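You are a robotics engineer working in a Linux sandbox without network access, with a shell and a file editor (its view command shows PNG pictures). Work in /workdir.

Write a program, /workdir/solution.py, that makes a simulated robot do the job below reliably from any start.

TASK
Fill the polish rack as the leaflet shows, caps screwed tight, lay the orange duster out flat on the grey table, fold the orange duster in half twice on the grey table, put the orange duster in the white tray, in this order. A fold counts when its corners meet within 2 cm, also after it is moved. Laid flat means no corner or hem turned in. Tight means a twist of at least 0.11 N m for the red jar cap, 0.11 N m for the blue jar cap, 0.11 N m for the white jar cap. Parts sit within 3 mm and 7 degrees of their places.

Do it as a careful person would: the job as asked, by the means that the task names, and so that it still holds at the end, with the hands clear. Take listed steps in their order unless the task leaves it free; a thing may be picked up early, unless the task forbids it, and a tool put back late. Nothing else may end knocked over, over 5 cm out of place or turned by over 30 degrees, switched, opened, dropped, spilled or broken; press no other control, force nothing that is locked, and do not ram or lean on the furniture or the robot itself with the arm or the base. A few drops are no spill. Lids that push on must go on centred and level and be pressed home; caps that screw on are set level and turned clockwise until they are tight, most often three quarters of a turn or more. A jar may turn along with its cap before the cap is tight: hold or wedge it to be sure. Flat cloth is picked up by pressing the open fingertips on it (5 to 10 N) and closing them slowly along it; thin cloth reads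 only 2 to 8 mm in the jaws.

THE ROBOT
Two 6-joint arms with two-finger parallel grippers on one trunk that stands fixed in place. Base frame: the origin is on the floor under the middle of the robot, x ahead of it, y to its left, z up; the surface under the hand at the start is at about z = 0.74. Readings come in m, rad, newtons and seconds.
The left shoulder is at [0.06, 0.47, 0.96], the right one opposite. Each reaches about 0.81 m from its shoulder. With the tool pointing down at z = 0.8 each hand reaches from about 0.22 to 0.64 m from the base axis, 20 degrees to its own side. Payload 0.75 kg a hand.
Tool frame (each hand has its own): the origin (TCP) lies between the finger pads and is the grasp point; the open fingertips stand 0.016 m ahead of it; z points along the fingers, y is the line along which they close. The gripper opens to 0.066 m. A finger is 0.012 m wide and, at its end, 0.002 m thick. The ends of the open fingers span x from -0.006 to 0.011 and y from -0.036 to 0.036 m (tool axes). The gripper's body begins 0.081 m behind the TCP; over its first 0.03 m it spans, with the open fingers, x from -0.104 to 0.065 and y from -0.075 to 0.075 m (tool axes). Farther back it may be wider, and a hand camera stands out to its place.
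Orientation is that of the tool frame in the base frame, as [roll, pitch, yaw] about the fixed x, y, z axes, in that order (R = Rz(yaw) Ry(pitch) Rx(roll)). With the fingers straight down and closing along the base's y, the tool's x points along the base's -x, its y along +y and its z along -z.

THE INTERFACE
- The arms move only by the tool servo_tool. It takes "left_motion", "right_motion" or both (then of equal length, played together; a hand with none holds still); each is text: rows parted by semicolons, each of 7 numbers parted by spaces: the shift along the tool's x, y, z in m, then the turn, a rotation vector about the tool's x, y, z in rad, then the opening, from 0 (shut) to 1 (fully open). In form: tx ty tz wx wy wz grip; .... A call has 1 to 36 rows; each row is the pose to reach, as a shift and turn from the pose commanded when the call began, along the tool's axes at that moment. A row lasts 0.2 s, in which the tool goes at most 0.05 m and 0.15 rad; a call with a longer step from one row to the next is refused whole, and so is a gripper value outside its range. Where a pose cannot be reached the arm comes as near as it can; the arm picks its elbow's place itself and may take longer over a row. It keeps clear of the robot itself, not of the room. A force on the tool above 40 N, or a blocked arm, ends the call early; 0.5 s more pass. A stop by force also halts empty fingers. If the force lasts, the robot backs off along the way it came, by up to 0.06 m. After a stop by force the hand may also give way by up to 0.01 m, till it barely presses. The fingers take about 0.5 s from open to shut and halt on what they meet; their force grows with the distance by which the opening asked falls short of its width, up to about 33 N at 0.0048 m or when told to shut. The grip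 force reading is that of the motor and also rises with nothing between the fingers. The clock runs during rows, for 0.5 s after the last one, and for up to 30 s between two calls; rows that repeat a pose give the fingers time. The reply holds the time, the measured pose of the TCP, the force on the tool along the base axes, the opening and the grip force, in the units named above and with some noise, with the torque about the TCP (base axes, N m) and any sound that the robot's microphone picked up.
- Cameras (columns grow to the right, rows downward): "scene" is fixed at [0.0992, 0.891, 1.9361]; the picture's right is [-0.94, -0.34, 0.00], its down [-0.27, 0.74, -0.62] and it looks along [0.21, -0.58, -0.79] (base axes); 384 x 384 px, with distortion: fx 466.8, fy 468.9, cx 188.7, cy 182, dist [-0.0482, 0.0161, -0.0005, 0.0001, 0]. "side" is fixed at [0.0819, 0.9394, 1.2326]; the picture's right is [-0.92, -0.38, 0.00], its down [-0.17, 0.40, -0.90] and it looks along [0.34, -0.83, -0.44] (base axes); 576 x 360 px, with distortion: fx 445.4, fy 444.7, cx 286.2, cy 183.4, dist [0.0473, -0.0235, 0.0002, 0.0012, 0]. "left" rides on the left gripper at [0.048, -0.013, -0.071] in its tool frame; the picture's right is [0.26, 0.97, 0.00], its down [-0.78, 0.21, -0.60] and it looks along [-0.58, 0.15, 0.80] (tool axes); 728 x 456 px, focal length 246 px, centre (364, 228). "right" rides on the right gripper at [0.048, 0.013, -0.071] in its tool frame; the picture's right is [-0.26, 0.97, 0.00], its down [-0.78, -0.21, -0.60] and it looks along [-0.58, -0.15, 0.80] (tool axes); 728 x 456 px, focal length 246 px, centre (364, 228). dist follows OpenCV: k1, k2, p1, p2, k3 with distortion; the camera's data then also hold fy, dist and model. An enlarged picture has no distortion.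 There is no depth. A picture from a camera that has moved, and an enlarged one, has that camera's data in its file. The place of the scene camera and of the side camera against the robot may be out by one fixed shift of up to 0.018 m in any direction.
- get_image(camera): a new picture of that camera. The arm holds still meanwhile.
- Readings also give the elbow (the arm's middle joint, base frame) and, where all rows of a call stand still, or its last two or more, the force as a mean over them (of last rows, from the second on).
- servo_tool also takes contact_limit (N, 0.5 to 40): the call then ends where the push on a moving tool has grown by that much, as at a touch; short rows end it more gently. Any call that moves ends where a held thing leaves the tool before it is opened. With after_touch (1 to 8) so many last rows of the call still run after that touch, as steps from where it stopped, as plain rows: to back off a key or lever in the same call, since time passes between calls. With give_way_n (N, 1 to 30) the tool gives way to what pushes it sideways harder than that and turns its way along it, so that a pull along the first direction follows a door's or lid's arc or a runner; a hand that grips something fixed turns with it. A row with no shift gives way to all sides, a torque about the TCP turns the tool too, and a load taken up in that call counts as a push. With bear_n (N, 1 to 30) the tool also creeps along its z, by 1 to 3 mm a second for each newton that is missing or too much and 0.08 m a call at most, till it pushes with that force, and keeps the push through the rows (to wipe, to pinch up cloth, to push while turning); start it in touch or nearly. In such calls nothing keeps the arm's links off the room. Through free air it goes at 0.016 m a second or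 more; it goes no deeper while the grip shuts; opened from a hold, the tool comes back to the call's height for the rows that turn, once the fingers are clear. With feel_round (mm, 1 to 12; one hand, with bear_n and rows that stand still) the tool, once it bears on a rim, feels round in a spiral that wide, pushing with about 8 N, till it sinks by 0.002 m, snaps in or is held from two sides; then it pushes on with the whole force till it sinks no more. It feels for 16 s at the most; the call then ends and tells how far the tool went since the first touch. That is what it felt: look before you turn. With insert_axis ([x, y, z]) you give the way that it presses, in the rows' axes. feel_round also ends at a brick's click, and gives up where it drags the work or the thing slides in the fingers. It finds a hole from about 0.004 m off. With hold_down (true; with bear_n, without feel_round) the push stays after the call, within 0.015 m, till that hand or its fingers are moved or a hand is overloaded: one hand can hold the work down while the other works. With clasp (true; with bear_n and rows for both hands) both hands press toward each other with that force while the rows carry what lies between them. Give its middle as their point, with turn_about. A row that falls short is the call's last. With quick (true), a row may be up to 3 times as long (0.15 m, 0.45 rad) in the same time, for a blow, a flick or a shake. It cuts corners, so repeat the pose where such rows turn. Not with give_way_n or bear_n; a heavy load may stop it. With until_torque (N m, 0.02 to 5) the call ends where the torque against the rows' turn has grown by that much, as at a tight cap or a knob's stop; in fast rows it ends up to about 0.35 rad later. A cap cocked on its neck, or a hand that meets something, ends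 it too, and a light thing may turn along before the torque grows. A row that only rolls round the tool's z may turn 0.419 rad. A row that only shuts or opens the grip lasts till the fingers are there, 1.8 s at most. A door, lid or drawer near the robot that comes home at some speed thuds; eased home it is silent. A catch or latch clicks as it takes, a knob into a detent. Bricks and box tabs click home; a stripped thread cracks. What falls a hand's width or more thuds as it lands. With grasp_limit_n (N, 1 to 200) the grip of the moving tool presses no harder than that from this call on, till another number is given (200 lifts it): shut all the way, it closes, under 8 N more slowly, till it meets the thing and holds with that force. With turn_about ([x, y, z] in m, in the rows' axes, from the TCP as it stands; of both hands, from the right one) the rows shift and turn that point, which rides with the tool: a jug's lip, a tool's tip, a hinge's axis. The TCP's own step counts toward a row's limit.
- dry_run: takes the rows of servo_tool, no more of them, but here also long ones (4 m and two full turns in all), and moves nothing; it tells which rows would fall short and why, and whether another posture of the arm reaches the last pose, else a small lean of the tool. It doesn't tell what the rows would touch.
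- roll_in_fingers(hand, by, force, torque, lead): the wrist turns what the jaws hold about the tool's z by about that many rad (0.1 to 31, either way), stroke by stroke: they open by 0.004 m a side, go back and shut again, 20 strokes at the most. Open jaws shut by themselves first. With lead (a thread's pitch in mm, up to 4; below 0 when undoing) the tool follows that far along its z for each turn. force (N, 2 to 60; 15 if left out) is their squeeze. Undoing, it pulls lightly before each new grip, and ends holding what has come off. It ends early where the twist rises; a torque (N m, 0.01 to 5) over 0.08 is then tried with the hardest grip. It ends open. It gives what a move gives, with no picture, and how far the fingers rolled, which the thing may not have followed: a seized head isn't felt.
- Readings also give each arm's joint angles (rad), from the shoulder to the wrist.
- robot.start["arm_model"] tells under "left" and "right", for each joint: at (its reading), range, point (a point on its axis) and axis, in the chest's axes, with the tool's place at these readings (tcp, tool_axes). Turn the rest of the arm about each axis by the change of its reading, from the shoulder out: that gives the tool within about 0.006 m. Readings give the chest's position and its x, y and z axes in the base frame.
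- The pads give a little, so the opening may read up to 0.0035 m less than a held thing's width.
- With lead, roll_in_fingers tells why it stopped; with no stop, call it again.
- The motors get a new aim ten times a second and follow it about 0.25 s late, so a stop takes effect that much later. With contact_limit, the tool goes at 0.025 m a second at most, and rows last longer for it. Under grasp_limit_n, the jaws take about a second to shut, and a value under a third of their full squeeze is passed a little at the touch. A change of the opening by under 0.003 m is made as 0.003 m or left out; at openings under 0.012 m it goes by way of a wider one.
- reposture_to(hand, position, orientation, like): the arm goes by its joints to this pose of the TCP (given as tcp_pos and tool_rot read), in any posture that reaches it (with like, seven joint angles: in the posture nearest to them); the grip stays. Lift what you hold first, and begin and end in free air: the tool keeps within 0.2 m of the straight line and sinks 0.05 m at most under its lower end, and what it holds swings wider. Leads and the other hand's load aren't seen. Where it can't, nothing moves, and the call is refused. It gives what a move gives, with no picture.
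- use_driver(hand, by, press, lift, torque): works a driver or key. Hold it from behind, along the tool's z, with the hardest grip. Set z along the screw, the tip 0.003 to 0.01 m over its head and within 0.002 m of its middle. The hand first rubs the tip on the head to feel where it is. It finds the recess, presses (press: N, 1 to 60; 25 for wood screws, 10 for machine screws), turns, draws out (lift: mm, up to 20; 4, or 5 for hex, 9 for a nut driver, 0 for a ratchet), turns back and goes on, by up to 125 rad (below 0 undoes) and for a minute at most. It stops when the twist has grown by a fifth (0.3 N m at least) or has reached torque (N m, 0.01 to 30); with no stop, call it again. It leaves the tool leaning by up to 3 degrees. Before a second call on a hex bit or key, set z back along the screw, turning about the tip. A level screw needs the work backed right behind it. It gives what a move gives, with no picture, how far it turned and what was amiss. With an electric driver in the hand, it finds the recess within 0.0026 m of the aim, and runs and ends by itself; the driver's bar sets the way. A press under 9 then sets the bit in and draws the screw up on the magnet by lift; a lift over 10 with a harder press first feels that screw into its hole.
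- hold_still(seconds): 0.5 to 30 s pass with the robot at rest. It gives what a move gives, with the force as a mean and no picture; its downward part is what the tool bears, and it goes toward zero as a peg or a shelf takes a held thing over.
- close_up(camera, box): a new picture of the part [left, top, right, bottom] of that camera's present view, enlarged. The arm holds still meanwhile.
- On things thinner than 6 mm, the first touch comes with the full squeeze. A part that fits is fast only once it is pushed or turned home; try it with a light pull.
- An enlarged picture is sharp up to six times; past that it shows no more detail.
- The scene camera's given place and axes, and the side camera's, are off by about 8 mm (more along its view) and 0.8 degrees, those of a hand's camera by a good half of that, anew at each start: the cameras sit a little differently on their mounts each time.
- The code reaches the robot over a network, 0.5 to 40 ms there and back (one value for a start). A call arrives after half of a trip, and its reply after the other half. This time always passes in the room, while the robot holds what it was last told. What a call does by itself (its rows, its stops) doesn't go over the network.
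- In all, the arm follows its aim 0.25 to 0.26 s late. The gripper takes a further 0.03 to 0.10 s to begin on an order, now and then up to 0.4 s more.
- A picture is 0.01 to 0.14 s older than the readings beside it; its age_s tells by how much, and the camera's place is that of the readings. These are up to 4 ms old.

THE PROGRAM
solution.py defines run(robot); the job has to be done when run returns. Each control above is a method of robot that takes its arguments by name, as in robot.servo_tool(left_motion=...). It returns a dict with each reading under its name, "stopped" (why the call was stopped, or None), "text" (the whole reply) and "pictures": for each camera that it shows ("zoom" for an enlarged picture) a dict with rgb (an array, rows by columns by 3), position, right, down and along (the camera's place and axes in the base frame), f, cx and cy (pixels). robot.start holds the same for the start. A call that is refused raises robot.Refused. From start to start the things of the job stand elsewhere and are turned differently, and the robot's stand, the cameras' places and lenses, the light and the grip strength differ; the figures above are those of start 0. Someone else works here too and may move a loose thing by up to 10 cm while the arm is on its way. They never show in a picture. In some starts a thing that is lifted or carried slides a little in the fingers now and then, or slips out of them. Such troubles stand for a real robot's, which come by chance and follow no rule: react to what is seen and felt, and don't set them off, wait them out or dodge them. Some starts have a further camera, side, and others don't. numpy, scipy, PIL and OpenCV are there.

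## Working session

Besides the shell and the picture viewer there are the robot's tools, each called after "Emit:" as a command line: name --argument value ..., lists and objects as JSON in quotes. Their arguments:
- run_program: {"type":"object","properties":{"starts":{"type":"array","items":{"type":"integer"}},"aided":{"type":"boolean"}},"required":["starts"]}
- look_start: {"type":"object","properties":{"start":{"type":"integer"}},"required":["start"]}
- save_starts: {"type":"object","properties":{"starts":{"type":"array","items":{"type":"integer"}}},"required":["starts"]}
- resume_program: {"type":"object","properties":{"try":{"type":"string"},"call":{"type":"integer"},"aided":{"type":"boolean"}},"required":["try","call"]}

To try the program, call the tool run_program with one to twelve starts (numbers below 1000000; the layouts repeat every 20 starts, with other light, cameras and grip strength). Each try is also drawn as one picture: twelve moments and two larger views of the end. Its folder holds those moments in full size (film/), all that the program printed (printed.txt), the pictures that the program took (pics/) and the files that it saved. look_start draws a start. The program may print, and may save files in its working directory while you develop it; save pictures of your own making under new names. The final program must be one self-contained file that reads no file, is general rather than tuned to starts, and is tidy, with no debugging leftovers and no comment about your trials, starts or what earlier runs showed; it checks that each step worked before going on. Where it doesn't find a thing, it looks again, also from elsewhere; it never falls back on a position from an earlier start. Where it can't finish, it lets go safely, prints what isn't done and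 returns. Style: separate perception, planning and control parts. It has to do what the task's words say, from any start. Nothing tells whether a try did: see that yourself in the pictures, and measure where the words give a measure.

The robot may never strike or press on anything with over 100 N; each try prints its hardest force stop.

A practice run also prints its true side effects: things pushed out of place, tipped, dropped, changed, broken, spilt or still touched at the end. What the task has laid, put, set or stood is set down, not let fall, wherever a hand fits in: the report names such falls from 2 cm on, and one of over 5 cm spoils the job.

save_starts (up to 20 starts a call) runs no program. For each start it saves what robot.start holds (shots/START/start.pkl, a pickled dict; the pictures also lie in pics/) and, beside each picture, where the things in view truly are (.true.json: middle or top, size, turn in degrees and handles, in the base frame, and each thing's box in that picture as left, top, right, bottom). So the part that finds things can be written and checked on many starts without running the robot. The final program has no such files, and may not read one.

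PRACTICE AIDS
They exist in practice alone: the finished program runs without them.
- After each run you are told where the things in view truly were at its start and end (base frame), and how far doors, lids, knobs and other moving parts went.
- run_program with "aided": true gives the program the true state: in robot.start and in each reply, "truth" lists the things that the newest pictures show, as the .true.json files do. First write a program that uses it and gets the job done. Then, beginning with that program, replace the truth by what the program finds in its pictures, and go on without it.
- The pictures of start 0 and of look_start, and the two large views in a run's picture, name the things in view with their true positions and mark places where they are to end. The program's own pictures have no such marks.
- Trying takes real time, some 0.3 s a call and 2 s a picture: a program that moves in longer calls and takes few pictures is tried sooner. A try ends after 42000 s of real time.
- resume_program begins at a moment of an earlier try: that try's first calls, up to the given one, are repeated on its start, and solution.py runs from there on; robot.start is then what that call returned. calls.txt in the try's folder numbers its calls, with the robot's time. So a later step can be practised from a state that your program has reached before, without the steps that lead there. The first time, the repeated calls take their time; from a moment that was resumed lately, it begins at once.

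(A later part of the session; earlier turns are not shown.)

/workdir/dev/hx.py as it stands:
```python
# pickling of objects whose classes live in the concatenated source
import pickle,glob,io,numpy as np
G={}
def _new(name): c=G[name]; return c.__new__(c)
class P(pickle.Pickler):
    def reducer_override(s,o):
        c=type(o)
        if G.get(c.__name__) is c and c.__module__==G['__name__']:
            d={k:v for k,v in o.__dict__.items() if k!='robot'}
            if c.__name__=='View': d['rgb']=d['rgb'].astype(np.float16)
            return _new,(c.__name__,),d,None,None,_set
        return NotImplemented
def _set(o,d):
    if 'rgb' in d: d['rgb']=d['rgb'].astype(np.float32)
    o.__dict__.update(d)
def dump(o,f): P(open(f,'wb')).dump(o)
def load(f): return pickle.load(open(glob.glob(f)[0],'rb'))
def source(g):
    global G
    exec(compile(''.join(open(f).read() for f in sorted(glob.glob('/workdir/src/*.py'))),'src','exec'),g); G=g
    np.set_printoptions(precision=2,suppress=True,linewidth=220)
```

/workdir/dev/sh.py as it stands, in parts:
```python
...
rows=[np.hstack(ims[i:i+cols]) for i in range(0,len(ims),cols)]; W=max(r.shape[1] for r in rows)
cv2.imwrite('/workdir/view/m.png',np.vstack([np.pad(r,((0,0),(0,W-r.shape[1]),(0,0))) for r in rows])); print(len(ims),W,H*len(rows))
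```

```bash
cd /workdir && cat src/c_views.py
```

```text
# ======================================================================================
# Perception: pictures and edges
# ======================================================================================

PICTURE = np.array([728, 456])
FOCAL = 246.0
FAINTEST_EDGE = 2.5
# Cross-sections of a finger, from its tip back: tool z, half width, thickness.
FINGER = np.array([[17, 6.5, 3], [-22, 12, 24], [-30, 13, 35], [-40, 14, 42], [-56, 16, 42]]) / 1000


def camera_pose(picture):
    axes = np.column_stack([picture["right"], picture["down"], picture["along"]])
    return pose(Rotation.from_matrix(axes).as_matrix(), picture["position"])


def zoom_box(camera, points, margin):
    """The part of a hand camera's view that holds the points, with a margin round them."""
    local = apply(inv(camera), np.atleast_2d(points))
    depth = np.maximum(local[:, 2:], 0.02)
    where, spread = FOCAL * local[:, :2] / depth, FOCAL * margin * norm(local)[:, None] / depth ** 2
    low, high = (where - spread).min(axis=0), (where + spread).max(axis=0)
    half = np.clip(np.max((high - low) / PICTURE), 1 / 6, 1) * PICTURE / 2
    middle = np.clip((PICTURE + low + high) / 2, half, PICTURE - half)
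    return [int(round(value)) for value in (*(middle - half), *(middle + half))]


def pixels(image, where):
    """Interpolates an image at an array of (column, row) places."""
    flat = (where.reshape(-1, 2) - 0.5).astype(np.float32)
    count = len(flat)
    grid = np.resize(flat, (-(-count // 1024), 1024, 2))
    values = cv2.remap(image, grid, None, cv2.INTER_LINEAR, borderMode=cv2.BORDER_CONSTANT)
    return values.reshape(-1, *image.shape[2:])[:count].reshape(*where.shape[:-1], *image.shape[2:])


def pinhole(camera, points, focal=FOCAL, centre=PICTURE / 2):
    local = apply(inv(camera), points)
    return local[..., :2] / np.maximum(local[..., 2:], 1e-3) * focal + centre


def clear_of_fingers(mount, opening, focal=FOCAL, centre=PICTURE / 2):
    """A mask of the pixels that the fingers leave clear."""
    clear = np.zeros(PICTURE[::-1], np.uint8)
    clear[2:-2, 2:-2] = 1
    for side in (-1, 1):
        sections = [[[x, side * (opening / 2 + y), z] for x in (-half, half) for y in (-0.0007, thick)]
                    for z, half, thick in FINGER]
        sections.append([[x, side * (opening / 2 + y), -0.06] for x in (0.02, 0.03) for y in (0, 0.05)])
        for a, b in zip(sections, sections[1:]):
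            corners = np.clip(pinhole(mount, a + b, focal, centre), -2e4, 2e4)
            cv2.fillConvexPoly(clear, cv2.convexHull(corners.astype(np.int32)), 0)
    return clear


def line_field(colours, blur):
    """How clearly each pixel lies on an edge, as a vector at twice the angle of the edge's normal."""
    shades = np.log(cv2.GaussianBlur(colours, (0, 0), blur / 2) + 0.08).astype(np.float32)
    slopes = (cv2.Sobel(shades, -1, 1, 0) + 1j * cv2.Sobel(shades, -1, 0, 1)) * blur
    lines = (slopes ** 2).mean(axis=2) / ((np.abs(slopes) ** 2).mean(axis=2) + 0.3)
    return cv2.GaussianBlur(np.dstack([lines.real, lines.imag]).astype(np.float32), (0, 0), blur)


def line_vectors(tangents):
    """What line_field holds at edges that run in these directions."""
    angles = 2 * bearing(tangents.T) + np.pi
    return np.column_stack([np.cos(angles), np.sin(angles)])


class View:
    """A hand camera's picture, with the camera's calibrated pose and the parts that the fingers leave clear."""

    def __init__(self, picture, arm):
        self.rgb = cv2.GaussianBlur(picture["rgb"].astype(np.float32), (0, 0), 0.8)
        self.focal, self.centre = picture["f"], np.array([picture["cx"], picture["cy"]])
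        self.joints, self.opening = arm.joints, arm.opening
        self.aim = inv(arm.reported @ arm.mount) @ camera_pose(picture)
        self.locate(arm)

    def locate(self, arm):
        self.tool = arm.true_tool(self.joints, arm.errors)
        self.camera = self.tool @ arm.true_mount(arm.errors) @ self.aim
        self.clear = clear_of_fingers(inv(self.tool) @ self.camera, self.opening, self.focal, self.centre)

    @property
    def eye(self):
        return self.camera[:3, 3]

    def project(self, points, camera=None):
        return pinhole(self.camera if camera is None else camera, points, self.focal, self.centre)

    def on_plane(self, where, z):
        flat = (np.asarray(where, float) - self.centre) / self.focal
        rays = np.concatenate([flat, np.ones_like(flat[..., :1])], axis=-1) @ self.camera[:3, :3].T
        return self.eye + rays * (z - self.eye[2]) / np.minimum(rays[..., 2:], -1e-3)

    def hide(self, points):
        """Marks what lies behind a thing as out of sight."""
        cv2.fillConvexPoly(self.clear, cv2.convexHull(np.clip(self.project(points), -2e4, 2e4).astype(np.int32)), 0)

    def sees(self, points, margin=0.0):
        """Which points are in sight, by a margin in radians."""
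        size = 1 + 2 * round(margin * self.focal)
        return pixels(cv2.erode(self.clear, np.ones((size, size))) if margin else self.clear, self.project(points)) > 0

    def colours(self, points):
        return pixels(self.rgb, self.project(points))

    def white(self):
        """The colour of the grey table, which fills much of the view, in this picture's light."""
        colours = self.rgb[::4, ::4][self.clear[::4, ::4] > 0]
        greys = colours[np.ptp(colours, axis=1) < 0.3 * colours.max(axis=1)]
        if len(greys) < 50:
            return np.full(3, 160.0)
        light = greys.sum(axis=1)
        return np.median(greys[light > 0.75 * np.percentile(light, 90)], axis=0)

    def tints(self, points):
        """Red against green, blue against green, and brightness, as logarithms relative to the table's grey."""
        logs = np.log(self.colours(points) / self.white() + 0.02)
        return logs @ np.array([[1, -1, 0], [0, -1, 1], [1 / 3] * 3]).T

    def edges_near(self, points, directions, span):
        """Seeks the strongest edge across each model point, up to `span` metres to either side.

        Returns the places found, the normals there and the edges' strengths (zero where hidden).
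        """
        where = self.project(points)
        tangents = unit(self.project(points + 1e-4 * directions) - where)
        normals = np.column_stack([-tangents[:, 1], tangents[:, 0]])
        width = max(1.5, span * self.focal / norm(points.mean(axis=0) - self.eye))
        steps = np.arange(-width - 1, width + 1.01, 0.5)
        lines = where[:, None] + steps[:, None] * normals[:, None]
        profile = sum(pixels(self.rgb, lines + k * tangents[:, None]) for k in (-1.5, 0, 1.5)) / 3
        slope = norm(profile[:, 2:] - profile[:, :-2]) * (pixels(self.clear, lines)[:, 1:-1] > 0)
        best = np.argmax(slope[:, 1:-1] * (1 - 0.3 * (steps[2:-2] / width) ** 2), axis=1) + 1
        before, peak, after = (slope[np.arange(len(best)), best + k] for k in (-1, 0, 1))
        offset = steps[best + 1] + 0.5 * np.clip((before - after) / np.minimum(2 * (before + after - 2 * peak), -1e-6), -1, 1)
        summit = (peak >= np.maximum(before, after)) & (np.minimum(before, after) > 0)
        return where + offset[:, None] * normals, normals, peak * summit


@dataclass
class Shape:
    """A rigid thing's model: convex solids, which show their outlines, and closed lines on its upper side."""
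    solids: list
    lines: list
    spacing: float = 0.002

    def edges(self, eye):
        """Points and directions along the edges that show from this place in the model's frame."""
        found = [along_outline(line, self.spacing) for line in self.lines]
        turn = turning(Z, -eye)

        def flat(points):
            rays = (points - eye) @ turn
            return (rays[:, :2] / rays[:, 2:]).astype(np.float32)

        hulls = [solid[cv2.convexHull(flat(solid), returnPoints=False).ravel()] for solid in self.solids]
        for k, hull in enumerate(hulls):
            points, directions = along_outline(hull, self.spacing)
            for other in map(flat, hulls[:k] + hulls[k + 1:]):
                free = [cv2.pointPolygonTest(other, point, False) < 0 for point in flat(points).tolist()]
                points, directions = points[free], directions[free]
            found.append((points, directions))
        return [np.vstack(lists) for lists in zip(*found)]


@dataclass
class Fit:
    """A model's pose, with the share of its edges that is in view and the share of these that the pictures bear out."""
    frame: np.ndarray
    visible: float = 0.0
    matched: float = 0.0

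    @property
    def merit(self):
        return self.matched * min(self.visible, 0.7)


def fit_shape(views, shape, frame, spans, slack=(1,) * 6, floor=0.0):
    """Draws a model onto the pictures' edges, over ever shorter spans.

    `slack` tells how far it is likely to shift and turn about its own axes. What lies below `floor` is hidden.
    """
    start = frame
    for span in spans:
        samples, total, visible = [], 0, 0
        for view in views:
            points, directions = shape.edges(apply(inv(frame), view.eye))
            exposed = apply(frame, points)[:, 2] > floor
            points, directions = points[exposed], directions[exposed]
            seen = view.sees(apply(frame, points)) if len(points) else np.zeros(0, bool)
            total, visible = total + len(points), visible + seen.sum()
            if seen.any():
                places, normals, strength = view.edges_near(apply(frame, points), directions @ frame[:3, :3].T, span)
                good = strength > FAINTEST_EDGE
                samples.append((view, points[good], places[good], normals[good], norm(frame[:3, 3] - view.eye) / view.focal))
        if sum(len(sample[1]) for sample in samples) < 20:
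            return Fit(frame)

        def misses(twist):
            moved = frame @ nudge(twist)
            stray = inv(start) @ moved
            gaps = [((view.project(apply(moved, points)) - places) * normals).sum(axis=1) * size
                    for view, points, places, normals, size in samples]
            return np.r_[np.concatenate(gaps), 0.002 * np.r_[stray[:3, 3], cv2.Rodrigues(stray[:3, :3])[0].ravel()] / slack]

        def loss(squares):
            values = np.array([np.log1p(squares), 1 / (1 + squares), -1 / (1 + squares) ** 2])
            values[:, -6:] = [squares[-6:], np.ones(6), np.zeros(6)]
            return values

        fit = least_squares(misses, np.zeros(6), loss=loss, f_scale=span / 5, x_scale=[0.01] * 3 + [0.2] * 3, max_nfev=12)
        frame = frame @ nudge(fit.x)
    sizes = np.concatenate([np.full(len(sample[1]), sample[4]) for sample in samples])
    return Fit(frame, visible / total, np.sum(np.abs(fit.fun[:-6]) < np.maximum(0.0006, 0.7 * sizes)) / visible)


class Chart:
    """A grid on a level plane, onto which pictures are laid as if seen from above."""

    def __init__(self, low, high, z, cell):
        self.low, self.z, self.cell = np.array(low[:2], float), z, cell
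        xs, ys = (np.arange(a, b, cell) for a, b in zip(low[:2], high[:2]))
        self.points = np.stack([*np.meshgrid(xs, ys), np.full((len(ys), len(xs)), z)], axis=-1)

    def place(self, cells):
        flat = self.low + np.asarray(cells, float) * self.cell
        return np.concatenate([flat, np.full_like(flat[..., :1], self.z)], axis=-1)

    def cells(self, points):
        return (np.asarray(points)[..., :2] - self.low) / self.cell


@dataclass(eq=False)
class Pattern:
    """A low, boxy thing as it looks from above: its lines, six marks, its symmetry and how much a colour is like its own."""
    name: str
    size: tuple
    shape: Shape
    marks: np.ndarray
    turns: int
    likeness: object

    def box(self, margin=0.0):
        return np.vstack([rectangle(0, 0, self.size[0] + 2 * margin, self.size[1] + 2 * margin, z) for z in (0, self.size[2])])

    def slide(self, view, screen, reach, guesses):
        """Slides each guessed pose over the picture, as both appear on the plane `screen`.

        Returns (guess, shift) pairs, first those that best meet the picture's lines on ground of the right colour.
        """
        chart = Chart([-reach - 0.18] * 2, [reach + 0.18] * 2, 0, 0.002)
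        seen = view.sees(apply(screen, chart.points))
        colours = view.colours(apply(screen, chart.points)) / view.white() + 0.03
        lines = line_field(colours, 1.2) * cv2.erode(seen.astype(np.uint8), np.ones((7, 7)))[..., None]
        layers = np.dstack([lines, self.likeness(*np.moveaxis(colours, -1, 0)) * seen]).astype(np.float32)
        eye, (edges, directions), found = apply(inv(screen), view.eye), self.shape.edges(Z), []
        for guess in guesses:
            def cells(points):
                rays = apply(inv(screen) @ guess, points) - eye
                return np.clip((eye - rays * eye[2] / rays[:, 2:])[:, :2] / chart.cell + 90.5, 0, 180)

            stencil = np.zeros((181, 181, 3), np.float32)
            for margin, weight in ((0.02, -0.04), (0.0, 0.02)):
                cv2.fillConvexPoly(stencil, cv2.convexHull(cells(self.box(margin)).astype(np.int32)), (0, 0, weight))
            columns, rows = cells(edges).astype(int).T
            stencil[rows, columns, :2] = line_vectors(cells(edges + 1e-3 * directions) - cells(edges))
            _, score, _, where = cv2.minMaxLoc(cv2.matchTemplate(layers, stencil, cv2.TM_CCORR))
            found.append((score, guess, screen[:3, :3] @ chart.place(np.add(where, 90))))
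        return [match[1:] for match in sorted(found, key=lambda match: -match[0])]

    def guesses(self, view, place, reach):
        """The likeliest poses within reach of a place on the ground, from a view that looks down on it."""
        turned = [pose(rot(yaw * Z), place) for yaw in np.radians(np.arange(-180 / self.turns, 180 / self.turns, 4))]
        return [shifted(*match) for match in self.slide(view, pose(position=place + self.size[2] * Z), reach, turned)[:3]]

    def spot(self, view, frame):
        """The pose as this view alone gives it, or None; the camera may look some degrees astray."""
        def about_eye(turn):
            return pose(turn, view.eye - turn @ view.eye)

        centre = apply(frame, self.size[2] * Z)
        sight = centre - view.eye
        guesses = [about_eye(rot(roll * unit(sight))) @ shifted(frame, farther * sight)
                   for roll in np.radians([-8, -4, 0, 4, 8]) for farther in (-0.06, 0, 0.06)]
        fits = [fit_shape([view], self.shape, about_eye(turning(sight, sight + shift)) @ guess, (0.006, 0.004, 0.003, 0.002, 0.0015))
                for guess, shift in self.slide(view, pose(turning(Z, -sight), centre), 0.1, guesses)[:4]]
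        best = max(fits, key=lambda fit: fit.merit)
        return best.frame if best.visible > 0.45 and best.matched > 0.5 and best.frame[2, 2] > 0.97 else None
```

```bash
cd /workdir && cat src/b_control.py; cat l.sh; cat exp/lg.py exp/a1.py
```

```text
# ======================================================================================
# Control
# ======================================================================================

JOINTS = [0, 1, 3, 4, 5, 6]
FRICTION = np.array([2.0, 15.0, 6.5, 1.5, 3.0, 2.0]) / 1000
ROW_SECONDS = 0.2
MOST_ROWS = 27


class Arm:
    """One arm's kinematics, its calibration and its latest readings."""

    def __init__(self, side, start):
        model = start["arm_model"][side]
        points = np.array(model["point"])[JOINTS] + start["chest position"]
        self.side = side
        self.sense = np.sign(model["axis"][0][2])
        self.shoulder = points[1]
        self.upper = norm(points[2] - points[1])
        self.fore = norm(points[4] - points[2])
        self.hand = norm(np.add(model["tcp"], start["chest position"]) - points[4])
        self.crook = angle_between(points[2] - points[1], Z) * np.sign(points[2][0] - points[1][0]) - model["at"][1]
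        self.low, self.high = np.array(model["range"])[JOINTS].T + [[0.04], [-0.04]]
        self.low[2], self.low[4] = self.crook + 0.3, 0.15
        self.errors = np.zeros(15)
        self.lag, self.friction, self.reversals = np.zeros(6), FRICTION, np.zeros(6)
        self.read(start)
        self.grip = min(1.0, self.opening / FULL_OPENING)
        self.mount = inv(self.reported) @ camera_pose(start["pictures"][side])

    def read(self, reply):
        turn = Rotation.from_euler("xyz", reply[self.side + "_tool_rot"]).as_matrix()
        self.reported = pose(turn, reply[self.side + "_tcp_pos"])
        self.joints = self.inverse(self.reported)
        self.opening = reply[self.side + "_opening"]
        self.force = np.array(reply[self.side + "_ft_force"])
        self.twist = reply[self.side + "_moment"][2]

    def forward(self, q):
        waist = rot(self.sense * q[0] * Z)
        elbow = self.shoulder + waist @ rot((q[1] + self.crook) * Y) @ Z * self.upper
        forearm = waist @ rot((q[1] + q[2]) * Y)
        tool = forearm @ rot(self.sense * q[3] * Z) @ rot(q[4] * Y) @ rot(self.sense * q[5] * Z)
        return pose(tool, elbow + forearm[:, 2] * self.fore + tool[:, 2] * self.hand)

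    def inverse(self, frame):
        wrist = frame[:3, 3] - self.hand * frame[:3, 2] - self.shoulder
        cosine = (wrist @ wrist - self.upper ** 2 - self.fore ** 2) / (2 * self.upper * self.fore)
        bend = np.arccos(np.clip(cosine, -1, 1))
        rise = angle_between(wrist, Z) - np.arctan2(self.fore * np.sin(bend), self.upper + self.fore * np.cos(bend))
        rest = (rot(bearing(wrist) * Z) @ rot((rise + bend) * Y)).T @ frame[:3, :3]
        return np.array([self.sense * bearing(wrist), rise - self.crook, bend + self.crook,
                         self.sense * bearing(rest[:, 2]), angle_between(rest[:, 2], Z),
                         self.sense * np.arctan2(rest[2, 1], -rest[2, 0])])

    def true_tool(self, joints, errors):
        """The errors are six joint offsets, a shift of the whole arm and a twist of the camera's mount."""
        return shifted(self.forward(joints + errors[:6]), errors[6:9])

    def true_mount(self, errors):
        return nudge(errors[9:]) @ self.mount

    @property
    def tool(self):
        return self.true_tool(self.joints, self.errors)

    def solve(self, frame):
        """The joint readings at which the tool truly has this pose."""
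        return self.inverse(shifted(frame, -self.errors[6:9])) - self.errors[:6]

    def reaches(self, frame, margin=0.05):
        joints = self.solve(frame)
        return bool(np.all(joints > self.low + margin) and np.all(joints < self.high - margin)
                    and abs(joints[3]) < 1.7)

    def bearing_to(self, point):
        return bearing(np.asarray(point)[:2] - self.shoulder[:2])

    def route(self, frames, count):
        """Joint readings for `count` even steps along straight lines through the frames."""
        frames = [self.tool, *frames]
        rolls = [self.solve(frame)[5] for frame in frames]
        route = []
        for progress in np.linspace(0, len(frames) - 1, count + 1)[1:]:
            k = min(int(progress), len(frames) - 2)
            a, b, share = frames[k], frames[k + 1], progress - k
            turn = rot(rotvec(turning(a[:3, 2], b[:3, 2])) * share) @ a[:3, :3]
            joints = self.solve(pose(turn, a[:3, 3] + share * (b[:3, 3] - a[:3, 3])))
            joints[5] = rolls[k] + share * (rolls[k + 1] - rolls[k])
            route.append(np.clip(joints, self.low, self.high))
        return np.array(route)

    def rows_for_one_call(self, route):
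        """How much of a route fits in one call, whose rows must neither turn too far nor need too much halving."""
        turns = [self.forward(joints)[:3, :3] for joints in [self.joints, *route[:MOST_ROWS]]]
        whole, steps = (norm([rotvec(a.T @ b) for a, b in pairs]) for pairs in (itertools.product(turns[:1], turns[1:]), zip(turns, turns[1:])))
        rows = np.cumsum(2 ** np.ceil(np.log2(np.maximum(steps / 0.135, 1))))
        return max(1, int(np.sum((np.maximum.accumulate(whole) < 2.0) & (rows <= MOST_ROWS))))

    def lead(self, route):
        """How far each command has to run ahead of the route to overcome the joints' friction."""
        resting = np.abs(route - self.joints).max(axis=0) < 0.0003
        lag, leads = np.where(resting, np.clip(self.lag, -self.friction / 2, self.friction / 2), self.lag), []
        for step in np.diff(np.vstack([self.joints, route]), axis=0):
            lag = np.clip(lag + step * self.friction / 0.0008, -self.friction, self.friction)
            leads.append(lag)
        return np.array(leads)

    def note_arrival(self, start, former_lag, goal, lead):
        """Corrects the lag after a free move, and learns the friction from short moves in which a joint turned back."""
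        short = np.abs(goal - start).max() < 0.12
        if short:
            turned_back = former_lag * lead < -0.3 * self.friction ** 2
            self.reversals = self.reversals + turned_back
            gain = turned_back * np.maximum(0.15, 1 / (1.5 + self.reversals))
            overshoot = (self.joints - goal) * np.sign(lead)
            self.friction = np.clip(self.friction - gain * overshoot, 0.001, 2 * FRICTION + 0.003)
        expected = np.clip(np.where(np.abs(self.joints - start) > 0.003, np.sign(lead), self.lag), -self.friction, self.friction)
        self.lag = expected + 0.25 * short * (self.lag - expected)

    def aimed(self, point, target, way):
        """The pose that has a point of the tool at the target, after a shift along the way and a swing across it.

        The swing is left to the wrist, which has less friction than the shoulder and the elbow.
        """
        joints = self.solve(shifted(self.tool, (target - apply(self.tool, point)) @ way * way))
        bend = joints[2] - self.joints[2]
        if abs(bend) < 0.014:
            joints += bend * np.array([0, 0.5, -1, 0, 0.5, 0])
        return self.swung(self.true_tool(joints, self.errors), point, target)

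    def swung(self, frame, point, target):
        """A pose turned about the wrist so that a point of the tool lies in line with the target."""
        here, wrist = apply(frame, [point, -self.hand * Z])
        swing = turning(here - wrist, target - wrist)
        return pose(swing, wrist - swing @ wrist) @ frame


class Body:
    """Both arms: turns poses into the robot's calls and keeps the readings up to date."""

    def __init__(self, robot):
        self.robot = robot
        self.left, self.right = self.arms = [Arm(side, robot.start) for side in ("left", "right")]

    def call(self, control, **arguments):
        try:
            reply = getattr(self.robot, control)(**arguments)
        except self.robot.Refused as refusal:
            raise Setback(f"{control} was refused: {refusal}") from refusal
        if "left_tcp_pos" in reply:
            for arm in self.arms:
                arm.read(reply)
        return reply

    def servo(self, rows, **options):
        """Plays rows of seven numbers, given for each arm; steps that are too long are halved."""
        tables = np.array([[[0, 0, 0, 0, 0, 0, arm.grip], *table] for arm, table in rows.items()])
        while True:
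            steps = np.diff(tables, axis=1)
            long = np.flatnonzero(np.any((norm(steps[..., :3]) > 0.049) | (norm(steps[..., 3:6]) > 0.147), axis=0))
            if not len(long):
                break
            tables = np.insert(tables, long + 1, tables[:, long] + steps[:, long] / 2, axis=1)
        motions = {arm.side + "_motion": "; ".join(" ".join(f"{value:.5f}" for value in row) for row in table[1:])
                   for arm, table in zip(rows, tables)}
        aims = [arm.inverse(arm.forward(arm.joints + arm.lag) @ nudge(table[-1])) for arm, table in zip(rows, tables)]
        reply = self.call("servo_tool", **motions, **options)
        for arm, table, aim in zip(rows, tables, aims):
            arm.grip, arm.lag = table[-1, 6], np.zeros(6) if reply["stopped"] else wrap(aim - arm.joints)
        return reply

    def play(self, routes, grip=None, rest=0, pressing=False, **options):
        """Follows joint routes; returns why the robot stopped early, if it did."""
        while len(next(iter(routes.values()))):
            count = min(arm.rows_for_one_call(route) for arm, route in routes.items())
            rows, moves = {}, {}
            for arm, route in routes.items():
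                leads = arm.lead(route[:count])
                origin = inv(arm.forward(arm.joints + arm.lag))
                steps = [origin @ arm.forward(joints) for joints in route[:count] + leads]
                steps += steps[-1:] * (rest if count == len(route) else 0)
                rows[arm] = [[*step[:3, 3], *rotvec(step[:3, :3]), arm.grip if grip is None else grip] for step in steps]
                moves[arm] = arm.joints, arm.lag, route[count - 1], leads[-1]
            stopped = self.servo(rows, **options)["stopped"]
            if stopped:
                return stopped
            for arm in [] if pressing else routes:
                arm.note_arrival(*moves[arm])
            routes = {arm: route[count:] for arm, route in routes.items()}
        return None

    def follow(self, paths, speed=0.19, turn_rate=0.6, **options):
        """Takes each arm through its list of poses, all arms in step."""
        count = 1
        for arm, frames in paths.items():
            if not all(arm.reaches(frame, margin=-0.02) for frame in frames):
                raise Setback(f"the {arm.side} hand cannot reach {np.round(frames[-1][:3, 3], 3)}")
            tools = [arm.forward(joints) for joints in [arm.joints, *arm.route(frames, 6 * len(frames))]]
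            for a, b in zip(tools, tools[1:]):
                seconds = max(norm(b[:3, 3] - a[:3, 3]) / speed, norm(rotvec(a[:3, :3].T @ b[:3, :3])) / turn_rate)
                count = max(count, int(np.ceil(6 * seconds / ROW_SECONDS)))
        count *= len(frames)
        return self.play({arm: arm.route(frames, count) for arm, frames in paths.items()}, **options)

    def move(self, goals, **options):
        return self.follow({arm: [frame] for arm, frame in goals.items()}, **options)

    def line_up(self, arm, point, target, way, within=0.0008):
        """Brings a point of the tool onto the line that runs along the way through the target."""
        for _ in range(4):
            miss = target - apply(arm.tool, point)
            across = miss - miss @ way * way
            if norm(across) < within:
                return
            self.move({arm: arm.aimed(point, target - miss + across, way)}, rest=1)

    def creep(self, arm, point, target, way, gaps):
        """Takes a point of the tool along the way to a target, pausing at the gaps; returns how far it fell short."""
        for gap in gaps:
            if (target - apply(arm.tool, point)) @ way > gap + 0.001:
                self.move({arm: arm.aimed(point, target - gap * way, way)}, speed=0.03, rest=1)
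            if (target - apply(arm.tool, point)) @ way > gap + 0.007:
                break
        return (target - apply(arm.tool, point)) @ way

    def stir_down(self, arm, point, target):
        """Lowers a point of the tool to a target in small circles, so that it does not stick on a chamfer."""
        start, goal = arm.joints, arm.solve(arm.aimed(point, target, -Z))
        route = []
        for k, share in enumerate(np.linspace(0, 1, MOST_ROWS - 1)[1:]):
            frame = arm.true_tool(start + share * (goal - start), arm.errors)
            offset = 0.0018 * heading(0.4 * np.pi * k) * (share < 1)
            route.append(arm.solve(arm.swung(frame, point, apply(frame, point) + offset)))
        self.play({arm: np.array(route)}, rest=1, pressing=True)
        return (apply(arm.tool, point) - target)[2]

    def warm_up(self, arm):
        """Moves to and fro a little, from which the arm learns its joints' friction."""
        for shift in [[0.006, 0.008, 0.012], [-0.006, -0.008, -0.012]] * 3:
            self.move({arm: shifted(arm.tool, shift)}, speed=0.03, rest=1)

    def feel_in(self, arm):
        """Presses straight down and feels round until the held thing sinks into the hole under it."""
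        axis = [float(value) for value in -arm.reported[2, :3]]
        self.servo({arm: [[0, 0, 0, 0, 0, 0, arm.grip]] * 3}, bear_n=6, feel_round=3, insert_axis=axis)
        arm.lag = np.zeros(6)

    def roll(self, arm, angle, lead=0.0, pace=0.14, **options):
        """Rolls the tool clockwise, advancing by `lead` for each radian; returns whether the robot stopped it."""
        angles = np.linspace(0, angle, int(abs(angle) / pace) + 2)[1:]
        return bool(self.servo({arm: [[0, 0, lead * turn, 0, 0, turn, arm.grip] for turn in angles]}, **options)["stopped"])

    def set_grip(self, arms, opening, rows=2, **options):
        """Moves only the fingers, to an opening in metres."""
        grip = float(np.clip(opening / FULL_OPENING, 0, 1))
        return self.servo({arm: [[0, 0, 0, 0, 0, 0, grip]] * rows for arm in arms}, **options)

    def look(self, arm, points=None, margin=0.02):
        """A picture from the hand's camera, enlarged round the points if any are given."""
        if points is None:
            picture = self.call("get_image", camera=arm.side)["pictures"][arm.side]
        else:
            box = zoom_box(arm.tool @ arm.true_mount(arm.errors), points, margin)
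            picture = self.call("close_up", camera=arm.side, box=box)["pictures"]["zoom"]
        return View(picture, arm)


#!/bin/bash
# l.sh RUN [from-pattern]: compact log, optionally from the first line matching a pattern
for f in /workdir/runs/$1*/out.txt; do echo "== $(basename $(dirname $f))"; sed -E 's/array//g; s/np\.float64//g; s/ [0-9]+s\/[0-9]+\]//; s/[(),\x27]//g; s/ +/ /g; s/\[ /[/g; s/^\[//' $f | awk -v p="$2" 'p==""||$0~p{on=1} on'; done
# compact logging of the whole job
exec(open('/workdir/exp/ck.py').read())
DusterWork.check_hold=_ch
for kv in globals().get('P','').split(','):
    if kv: globals()[kv.split('=')[0]]=float(kv.split('=')[1])
D.order=None; D.stage='spread'
def has_truth(): return 'orange duster' in D.truth
def label():
    C=C4(); o=np.argsort(-C[:,1]); L=sorted(o[:2],key=lambda i:C[i,2]); R=sorted(o[2:],key=lambda i:C[i,2]); return [L[0],L[1],R[1],R[0]]
def offs():
    C=C4()[D.order]; d=C-C[0]; t=D.truth['orange duster']; r=unit((C.mean(0)-t['centre'])*[1,1,0]); out=rot(np.pi/4*Z)@r; side=rot(-np.pi/4*Z)@r
    return 'out',I(d@out)[1:],'side',I(d@side)[1:],'z',I(d[1:,2]),'MAX',I(norm((C[:,None]-C)[...,:2]).max())
_survey=DusterWork.survey
def _sv(sp,w,*a,**k):
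    hx.dump((D.views,C4() if has_truth() else None,w,D.stage,D.order,a),'v/%04ds.spr'%D.n); c=sp.centre; h={'spread':.2,'f1':.16}.get(D.stage,.11)
    chart_png(D.views,sp,c[:2]-h,c[:2]+h,sp.outline[0,2]); r=(D.stage,'a%.3f'%(sp.area/SIDE**2),spans(sp))
    if not has_truth(): return r
    if D.stage=='spread': return r[:2]+(spans(sp)[:4],'z',I(ordered(C4())[:,2]-.743))
    if D.stage=='f1': D.order=label(); C=C4()[D.order]; return r+('L',I(C[1]-C[0]),'R',I(C[2]-C[3]))
    return r+offs()
def _pl(r,*a): return ''
def stage(name,tag,ck=None):
    f=getattr(DusterWork,name)
    def g(w,*a):
        D.stage=tag
        if ck: w.sp=a[0] if a else None; w.order=D.order; checkpoint('%s%d'%(ck,D.n),w)
        return f(w,*a)
    setattr(DusterWork,name,g)
_say=say
def say(*a):
    if not (a[0] in('plan_hem_pinch','fold_once','checkpoint') or a[-1] is None): _say(*a)
stage('spread_out','spread','sp'); stage('fold_once','f1','flat'); stage('fold_twice','f2','strip'); stage('put_away','shove','stack'); stage('tow','tow','staged')
watch('pinch',lambda r,w,G,*a:[float(mm(x.opening)) for x in G],DusterWork)
watch('slide',lambda r,w,p,f,g:(p.name,I((g-f)[:2,3]),'miss',I((r-g)[:2,3])),DusterWork)
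watch('far_left_corner',lambda r,w,e:(I(r[0]-e)[:2],round(dg(bearing(r[1]))),float(mm(w.right.opening))),DusterWork)
watch('make_room',lambda r,w:(I([w.edge,w.mat[1,3]-.145]),'front',I(w.front[:2]),'dish',fl(w.homes[0]),'tray',fl(w.homes[1])),DusterWork)
_oot=DusterWork.open_on_table
def _o(w,aw):
    if D.stage in('f2','tow'): say('end',[(describe(a.tool),I(tip_of(a.tool)[2]-TABLE),float(mm(a.opening))) for a in aw])
    _oot(w,aw)
DusterWork.open_on_table=_o
def seat_line(w,p):
    if not D.truth: return None
    if p.form is not CAP: e=seat_error(p); return p.name[:6],e[0],round(wrap(e[1],90)),e[2]
    t=D.truth[p.name.replace('cap','jar cap')]; j=D.truth[p.pocket+' compound jar']; return p.name[:5],mm(np.subtract(t['centre'],j['centre'])),t['tilt']
_put=RackWork.put_in
def _pi(w,p):
    checkpoint('part%d'%D.n,w); _put(w,p); D.seats=getattr(D,'seats',[])+[seat_line(w,p)]
    if p is w.parts[-1]: say('SEATS',D.seats)
RackWork.put_in=_pi
exec(open('/workdir/exp/lg.py').read())
def main(robot): begin(robot); job(robot)
```

```bash
cd /workdir && for s in 502 506 511 513; do echo == $s; grep -n -i -E "block|Trying|Stopp" runs/095_start$s/printed.txt | cut -c1-200 | tail -14; done; ls runs/095_start513 | head -30
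```

```text
== 502
== 506
== 511
== 513
calls.txt
ck_part129.pkl
ck_part182.pkl
ck_part234.pkl
ck_part293.pkl
ck_part32.pkl
ck_part387.pkl
ck_part67.pkl
ck_part96.pkl
film
film.png
moves.txt
out.txt
pics
printed.txt
solution.py
v
```

```bash
cd /workdir && for s in 502 506 511 513 512 519 500 501 509; do ./l.sh 095_start$s | cut -c1-260 | tail -12; done; cat dev/harness.py
```

```text
236 PRINT Trying again as there is no way to take the white cap.
253 PRINT Trying again as there is no way to take the white cap.
316 call servo_tool {until_torque: 0.12} stopped in row 12 left hand: the torque grew by the amount asked; the commanded pose is now the measured one []
334 PRINT Trying again as the rough block cannot be set into its place as it is held.
402 PRINT Trying again as the rack is not where it was.
441 PRINT Trying again as the rack is not where it was.
480 PRINT Trying again as the rack is not where it was.
513 PRINT Trying again as the smooth block cannot be set into its place as it is held.
545 PRINT Trying again as the smooth block cannot be set into its place as it is held.
577 PRINT Trying again as the smooth block cannot be set into its place as it is held.
593 PRINT Stopping as the smooth block would not go into its place.
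594 PRINT Not done: the smooth block is not in the rack; the duster is not folded and put away.
121 call servo_tool {bear_n: 6 feel_round: 3 insert_axis: [0.09087445682576006 0.03643311417217099 0.9951956899466259]} stopped in row 3 left hand: it sank and bears again or is held from two sides; the commanded pose is now the measured one []
173 call servo_tool {until_torque: 0.12} stopped in row 10 left hand: the torque grew by the amount asked; the commanded pose is now the measured one []
222 call servo_tool {until_torque: 0.12} stopped in row 17 left hand: the torque grew by the amount asked; the commanded pose is now the measured one []
272 call servo_tool {until_torque: 0.12} stopped in row 10 left hand: the torque grew by the amount asked; the commanded pose is now the measured one []
332 PRINT Trying again as the rack is not where it was.
365 PRINT Trying again as the smooth block cannot be set into its place as it is held.
397 PRINT Trying again as the smooth block cannot be set into its place as it is held.
429 PRINT Trying again as the smooth block cannot be set into its place as it is held.
461 PRINT Trying again as the smooth block cannot be set into its place as it is held.
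539 PRINT Trying again as the rack is not where it was.
554 PRINT Stopping as the smooth block would not go into its place.
555 PRINT Not done: the smooth block is not in the rack; the duster is not folded and put away.
172 call servo_tool {until_torque: 0.12} stopped in row 11 left hand: the torque grew by the amount asked; the commanded pose is now the measured one []
187 PRINT Trying again as the blue cap is not between the fingers.
250 call servo_tool {until_torque: 0.12} stopped in row 7 left hand: the torque grew by the amount asked; the commanded pose is now the measured one []
324 PRINT Trying again as the rough block cannot be set into its place as it is held.
391 PRINT Trying again as the rack is not where it was.
426 PRINT Trying again as the smooth block cannot be set into its place as it is held.
460 PRINT Trying again as the smooth block cannot be set into its place as it is held.
499 PRINT Trying again as the rack is not where it was.
538 PRINT Trying again as the rack is not where it was.
574 PRINT Trying again as the smooth block cannot be set into its place as it is held.
590 PRINT Stopping as the smooth block would not go into its place.
591 PRINT Not done: the smooth block is not in the rack; the duster is not folded and put away.
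225 call servo_tool {until_torque: 0.12} stopped in row 9 left hand: the torque grew by the amount asked; the commanded pose is now the measured one []
283 call servo_tool {until_torque: 0.12} stopped in row 10 left hand: the torque grew by the amount asked; the commanded pose is now the measured one []
309 PRINT Trying again as the rack is not where it was.
383 PRINT Trying again as the rough block was not found.
399 PRINT Trying again as the smooth block cannot be set into its place as it is held.
431 PRINT Trying again as the smooth block cannot be set into its place as it is held.
469 PRINT Trying again as the rack is not where it was.
502 PRINT Trying again as the smooth block cannot be set into its place as it is held.
541 PRINT Trying again as the rack is not where it was.
580 PRINT Trying again as the rack is not where it was.
597 PRINT Stopping as the smooth block would not go into its place.
598 PRINT Not done: the smooth block is not in the rack; the duster is not folded and put away.
== 095_start512
223 call servo_tool {until_torque: 0.12} stopped in row 17 left hand: the torque grew by the amount asked; the commanded pose is now the measured one []
282 call servo_tool {until_torque: 0.12} stopped in row 8 left hand: the torque grew by the amount asked; the commanded pose is now the measured one []
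314 call servo_tool {bear_n: 6 feel_round: 3 insert_axis: [0.053973759826109545 -0.11516728902747553 0.9918786865278916]} stopped in row 3 left hand: it sank and bears again or is held from two sides; the commanded pose is now the measured one []
317 PRINT Trying again as the rough block cannot be set into its place as it is held.
388 PRINT Trying again as the smooth block cannot be set into its place as it is held.
438 SEATS [coarse [0. 0.5 0. ] 0 0 fine j [0. -0.5 0. ] 0 0 finish [1. -0.5 0. ] 0 0 red c [0. 0. 23.] 0 blue [0. 0. 23.] 0 white [0. 0. 23.] 0 rough [0.2 1.6 -0.5] 0 0 smooth [-1. 0.6 -0.5] 1 0]
521 PRINT Stopping as the right arm could not be calibrated.
522 PRINT Not done: the duster is not folded and put away.
== 095_start519
170 call servo_tool {until_torque: 0.12} stopped in row 17 left hand: the torque grew by the amount asked; the commanded pose is now the measured one []
224 call servo_tool {until_torque: 0.12} stopped in row 15 left hand: the torque grew by the amount asked; the commanded pose is now the measured one []
277 call servo_tool {until_torque: 0.12} stopped in row 14 left hand: the torque grew by the amount asked; the commanded pose is now the measured one []
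302 PRINT Trying again as the rack is not where it was.
368 PRINT Trying again as the smooth block cannot be set into its place as it is held.
422 SEATS [coarse [0. 1.5 0. ] 0 0 fine j [1. 0.5 0. ] 0 0 finish [1. 0.5 0. ] 0 0 red c [0. 0. 23.] 0 blue [0. 0. 23.] 0 white [0. 0. 23.] 0 rough [1. 0.5 -0.5] 0 0 smooth [1. 0.5 -0.5] 0 0]
496 PRINT Stopping as the right arm could not be calibrated.
497 PRINT Not done: the duster is not folded and put away.
== 095_start500
165 call servo_tool {until_torque: 0.12} stopped in row 11 left hand: the torque grew by the amount asked; the commanded pose is now the measured one []
271 call servo_tool {until_torque: 0.12} stopped in row 10 left hand: the torque grew by the amount asked; the commanded pose is now the measured one []
328 PRINT Trying again as the rough block was not found.
363 SEATS [coarse [1. 0.5 0. ] 0 0 fine j [1. -0.5 0. ] 0 0 finish [0. 0.5 0. ] 0 0 red c [0. 0. 23.] 0 blue [0. 0. 23.] 0 white [0. 0. 23.] 0 rough [0.3 0.6 -0.5] 0 0 smooth [-0. 0.6 -0.5] 0 0]
435 PRINT Stopping as the right arm could not be calibrated.
436 PRINT Not done: the duster is not folded and put away.
321 call servo_tool {} stopped in row 1 left hand: the held thing left the tool; the commanded pose is now the measured one []
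322 call servo_tool {} stopped in row 1 left hand: the held thing left the tool; the commanded pose is now the measured one []
325 PRINT Trying again as the fingers slipped off the white cap.
337 call servo_tool {until_torque: 0.12} stopped in row 3 left hand: the torque grew by the amount asked; the commanded pose is now the measured one []
343 call servo_tool {} stopped in row 1 left hand: the held thing left the tool; the commanded pose is now the measured one []
346 PRINT Trying again as the fingers slipped off the white cap.
363 PRINT Trying again as there is no way to take the white cap.
385 PRINT Trying again as there is no way to take the white cap.
407 PRINT Trying again as there is no way to take the white cap.
429 PRINT Trying again as there is no way to take the white cap.
439 PRINT Stopping as the white cap would not go into its place.
440 PRINT Not done: the white cap is not in the rack; the rough block is not in the rack; the smooth block is not in the rack; the duster is not folded and put away.
== 095_start509
121 call servo_tool {bear_n: 6 feel_round: 3 insert_axis: [0.044984814037660234 0.03455074260858423 0.9983900103121988]} stopped in row 3 left hand: it sank and bears again or is held from two sides; the commanded pose is now the measured one []
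174 call servo_tool {until_torque: 0.12} stopped in row 9 left hand: the torque grew by the amount asked; the commanded pose is now the measured one []
234 call servo_tool {until_torque: 0.12} stopped in row 16 left hand: the torque grew by the amount asked; the commanded pose is now the measured one []
284 call servo_tool {until_torque: 0.12} stopped in row 9 left hand: the torque grew by the amount asked; the commanded pose is now the measured one []
342 PRINT Stopping as the left hand cannot reach [0.6 0.2 0.8].
343 PRINT Not done: the smooth block is not in the rack; the duster is not folded and put away.
import sys,time,os; sys.path.insert(0,'/workdir/dev')
import hx; hx.G=globals()
np.set_printoptions(precision=1,suppress=True,linewidth=220)
class D: n=0; clock=0; truth={}; t0=time.time(); f=open('out.txt','w'); reply=None; verbose=False; nv=0
def say(*a): print('[%d %.0fs/%.0f]'%(D.n,D.clock,time.time()-D.t0),*a,file=D.f,flush=True)
def mm(x): return np.round(np.asarray(x)*1000,1)
def dg(x): return np.round(np.degrees(x),1)
def diff(A,B): return '%s %s'%(mm(A[:3,3]-B[:3,3]),dg(rotvec(A[:3,:3]@B[:3,:3].T)))
_call=Body.call
def call(s,control,**kw):
    D.n+=1; r=_call(s,control,**kw); D.clock=r.get('clock',D.clock)
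    if 'left_tcp_pos' in r: D.reply=r
    for t in r.get('truth') or []: D.truth[t['name']]=t
    short=[k for k in r if 'short' in k]
    if r.get('stopped') or short or D.verbose: say('  call',control,{k:v for k,v in kw.items() if 'motion' not in k},r.get('stopped'),[(k,r[k]) for k in short])
    return r
Body.call=call
_play=Body.play
def play(s,routes,*a,**k):
    before={arm:(arm.joints.copy(),arm.lag.copy(),D.n) for arm in routes}; r=_play(s,routes,*a,**k)
    with open('moves.txt','a') as f:
        for arm,route in routes.items():
            if not r and not k.get('pressing') and D.n==before[arm][2]+1: print(int(arm.sense),*np.round(np.r_[before[arm][0],before[arm][1],route[-1],arm.joints,arm.lag,k.get('rest',0),len(route)],5),file=f)
    return r
Body.play=play
_look=Body.look
os.makedirs('v',exist_ok=True)
def look(s,*a,**k):
    v=_look(s,*a,**k); v.n=D.n; hx.dump(v,'v/%04d.pkl'%D.n); return v
Body.look=look
def snap(body,cam='scene',at=None,rad=.25):
    """dev picture from a fixed camera"""
    p=D.cams.get(cam) or D.cams['scene']; cam=cam if cam in D.cams else 'scene'
    if at is None: r=body.call('get_image',camera=cam); im=r['pictures'][cam]['rgb']
    else:
        d=np.array(at)-p['position']; z=d@p['along']; c=np.array([p['f']*(d@p['right'])/z+p['cx'],p['f']*(d@p['down'])/z+p['cy']]); q=p['f']*rad/z; H,W=p['rgb'].shape[:2]
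        try: r=body.call('close_up',camera=cam,box=[int(x) for x in (max(0,c[0]-q),max(0,c[1]-q*H/W),min(W,c[0]+q),min(H,c[1]+q*H/W))]); im=r['pictures']['zoom']['rgb']
        except Setback: return
    cv2.imwrite('v/%04d.png'%D.n,im[...,::-1])
def checkpoint(name,obj):
    hx.dump((obj,D.n,D.truth,D.cams),'ck_%s.pkl'%name); say('checkpoint',name,'at call',D.n)
def begin(robot):
    D.cams={k:v for k,v in robot.start['pictures'].items() if k in('scene','side')}
    for t in robot.start.get('truth') or []: D.truth[t['name']]=t
def restore(robot,run,name):
    obj,D.n,D.truth,D.cams=hx.load('/workdir/runs/%s*/ck_%s.pkl'%(run,name)); obj.body.robot=robot
    for a in obj.body.arms: a.friction=getattr(a,'friction',FRICTION); a.reversals=getattr(a,'reversals',np.zeros(6))
    return obj
def watch(name,show,owner=None):
    f=getattr(owner,name) if owner else globals()[name]
    def g(*a,**k):
        try: r=f(*a,**k)
        except Setback as e: say(name,'Setback',e); raise
        say(name,show(r,*a,**k)); return r
    if owner: setattr(owner,name,g)
    else: globals()[name]=g
def cloth_truth():
    d=D.truth.get('orange duster',{}); return (mm(d.get('own_corners',0)).astype(int).tolist(),'top',d.get('top_z'),'open',d.get('lies_open'))
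def chart_png(views,sp=None,lo=(.22,-.3),hi=(.75,.35),z=TABLE+.004,marks=()):
    ch=Chart(lo,hi,z,.001); im=np.zeros(ch.points.shape,np.float32)
    for v in views[::-1]: s=v.sees(ch.points); im[s]=(v.colours(ch.points)/v.white()*170)[s]
    im=np.clip(im,0,255).astype(np.uint8)
    if sp is not None: cv2.polylines(im,[ch.cells(sp.outline).astype(np.int32)],True,(0,255,0))
    for c in D.truth.get('orange duster',{}).get('own_corners',[]): cv2.circle(im,tuple(int(x) for x in ch.cells(c)),3,(0,0,255),-1)
    for c in marks: cv2.circle(im,tuple(int(x) for x in ch.cells(c)),4,(255,0,255),-1)
    cv2.imwrite('v/%04dc.png'%D.n,im.transpose(1,0,2)[::-1,::-1,::-1])
job=run
def run(robot):
    import traceback
    try: main(robot)
    except BaseException as e: say('EXC',repr(e)[:300],[(f.name,f.lineno) for f in traceback.extract_tb(e.__traceback__) if f.name not in('g','run','call','play')][-5:])
def part_truth(name):
    return [t for k,t in D.truth.items() if k.split()[0]==name.split()[0] and ('jar' in k or 'block' in k)][0]
def seat_error(p):
    t=part_truth(p.name); r=D.truth['beech polish rack']; c=apply(inv(rack_pose(*r['centre'][:2],np.radians(r['yaw']+90))),t['centre'])
    return mm(c-[POCKET_X,POCKETS[p.pocket],RACK_FLOOR+p.form.size[2]/2]),t['yaw']-r['yaw'],t['tilt'],{k:v for k,v in t.items() if k not in('name','box','centre','size','yaw','tilt','foot_top_z')},r['centre'][:2],r['yaw']
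```

```bash
cd /workdir && cat dev/hx.py; cat > dev/vm.py <<'E'
# montage of stored views: python dev/vm.py cols width run:call ...
import sys,glob; sys.path.insert(0,'/workdir/dev'); import hx; hx.source(globals())
cols,W=int(sys.argv[1]),int(sys.argv[2]); ims=[]
for a in sys.argv[3:]:
    r,n=a.split(':'); fs=sorted(glob.glob('/workdir/runs/%s*/v/[0-9][0-9][0-9][0-9].pkl'%r)); f=[x for x in fs if int(x[-8:-4])<=int(n)][-1]
    v=hx.load(f); im=np.clip(v.rgb,0,255).astype(np.uint8)[...,::-1].copy()
    im=cv2.resize(im,(W,W*456//728),interpolation=cv2.INTER_AREA); cv2.putText(im,r[-3:]+':'+f[-8:-4],(4,14),0,.45,(0,0,255),1); ims.append(im)
while len(ims)%cols: ims.append(np.zeros_like(ims[0]))
cv2.imwrite('/workdir/view/m.png',np.vstack([np.hstack(ims[i:i+cols]) for i in range(0,len(ims),cols)]))
E
python dev/vm.py 3 480 095_start513:309 095_start506:332 095_start519:302 095_start502:402 095_start511:391 095_start502:334
```

```text
# pickling of objects whose classes live in the concatenated source
import pickle,glob,io,numpy as np
G={}
def _new(name): c=G[name]; return c.__new__(c)
class P(pickle.Pickler):
    def reducer_override(s,o):
        c=type(o)
        if G.get(c.__name__) is c and c.__module__==G['__name__']:
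            d={k:v for k,v in o.__dict__.items() if k!='robot'}
            if c.__name__=='View': d['rgb']=d['rgb'].astype(np.float16)
            return _new,(c.__name__,),d,None,None,_set
        return NotImplemented
def _set(o,d):
    if 'rgb' in d: d['rgb']=d['rgb'].astype(np.float32)
    o.__dict__.update(d)
def dump(o,f): P(open(f,'wb')).dump(o)
def load(f): return pickle.load(open(glob.glob(f)[0],'rb'))
def source(g):
    global G
    exec(compile(''.join(open(f).read() for f in sorted(glob.glob('/workdir/src/*.py'))),'src','exec'),g); G=g
    np.set_printoptions(precision=2,suppress=True,linewidth=220)
```

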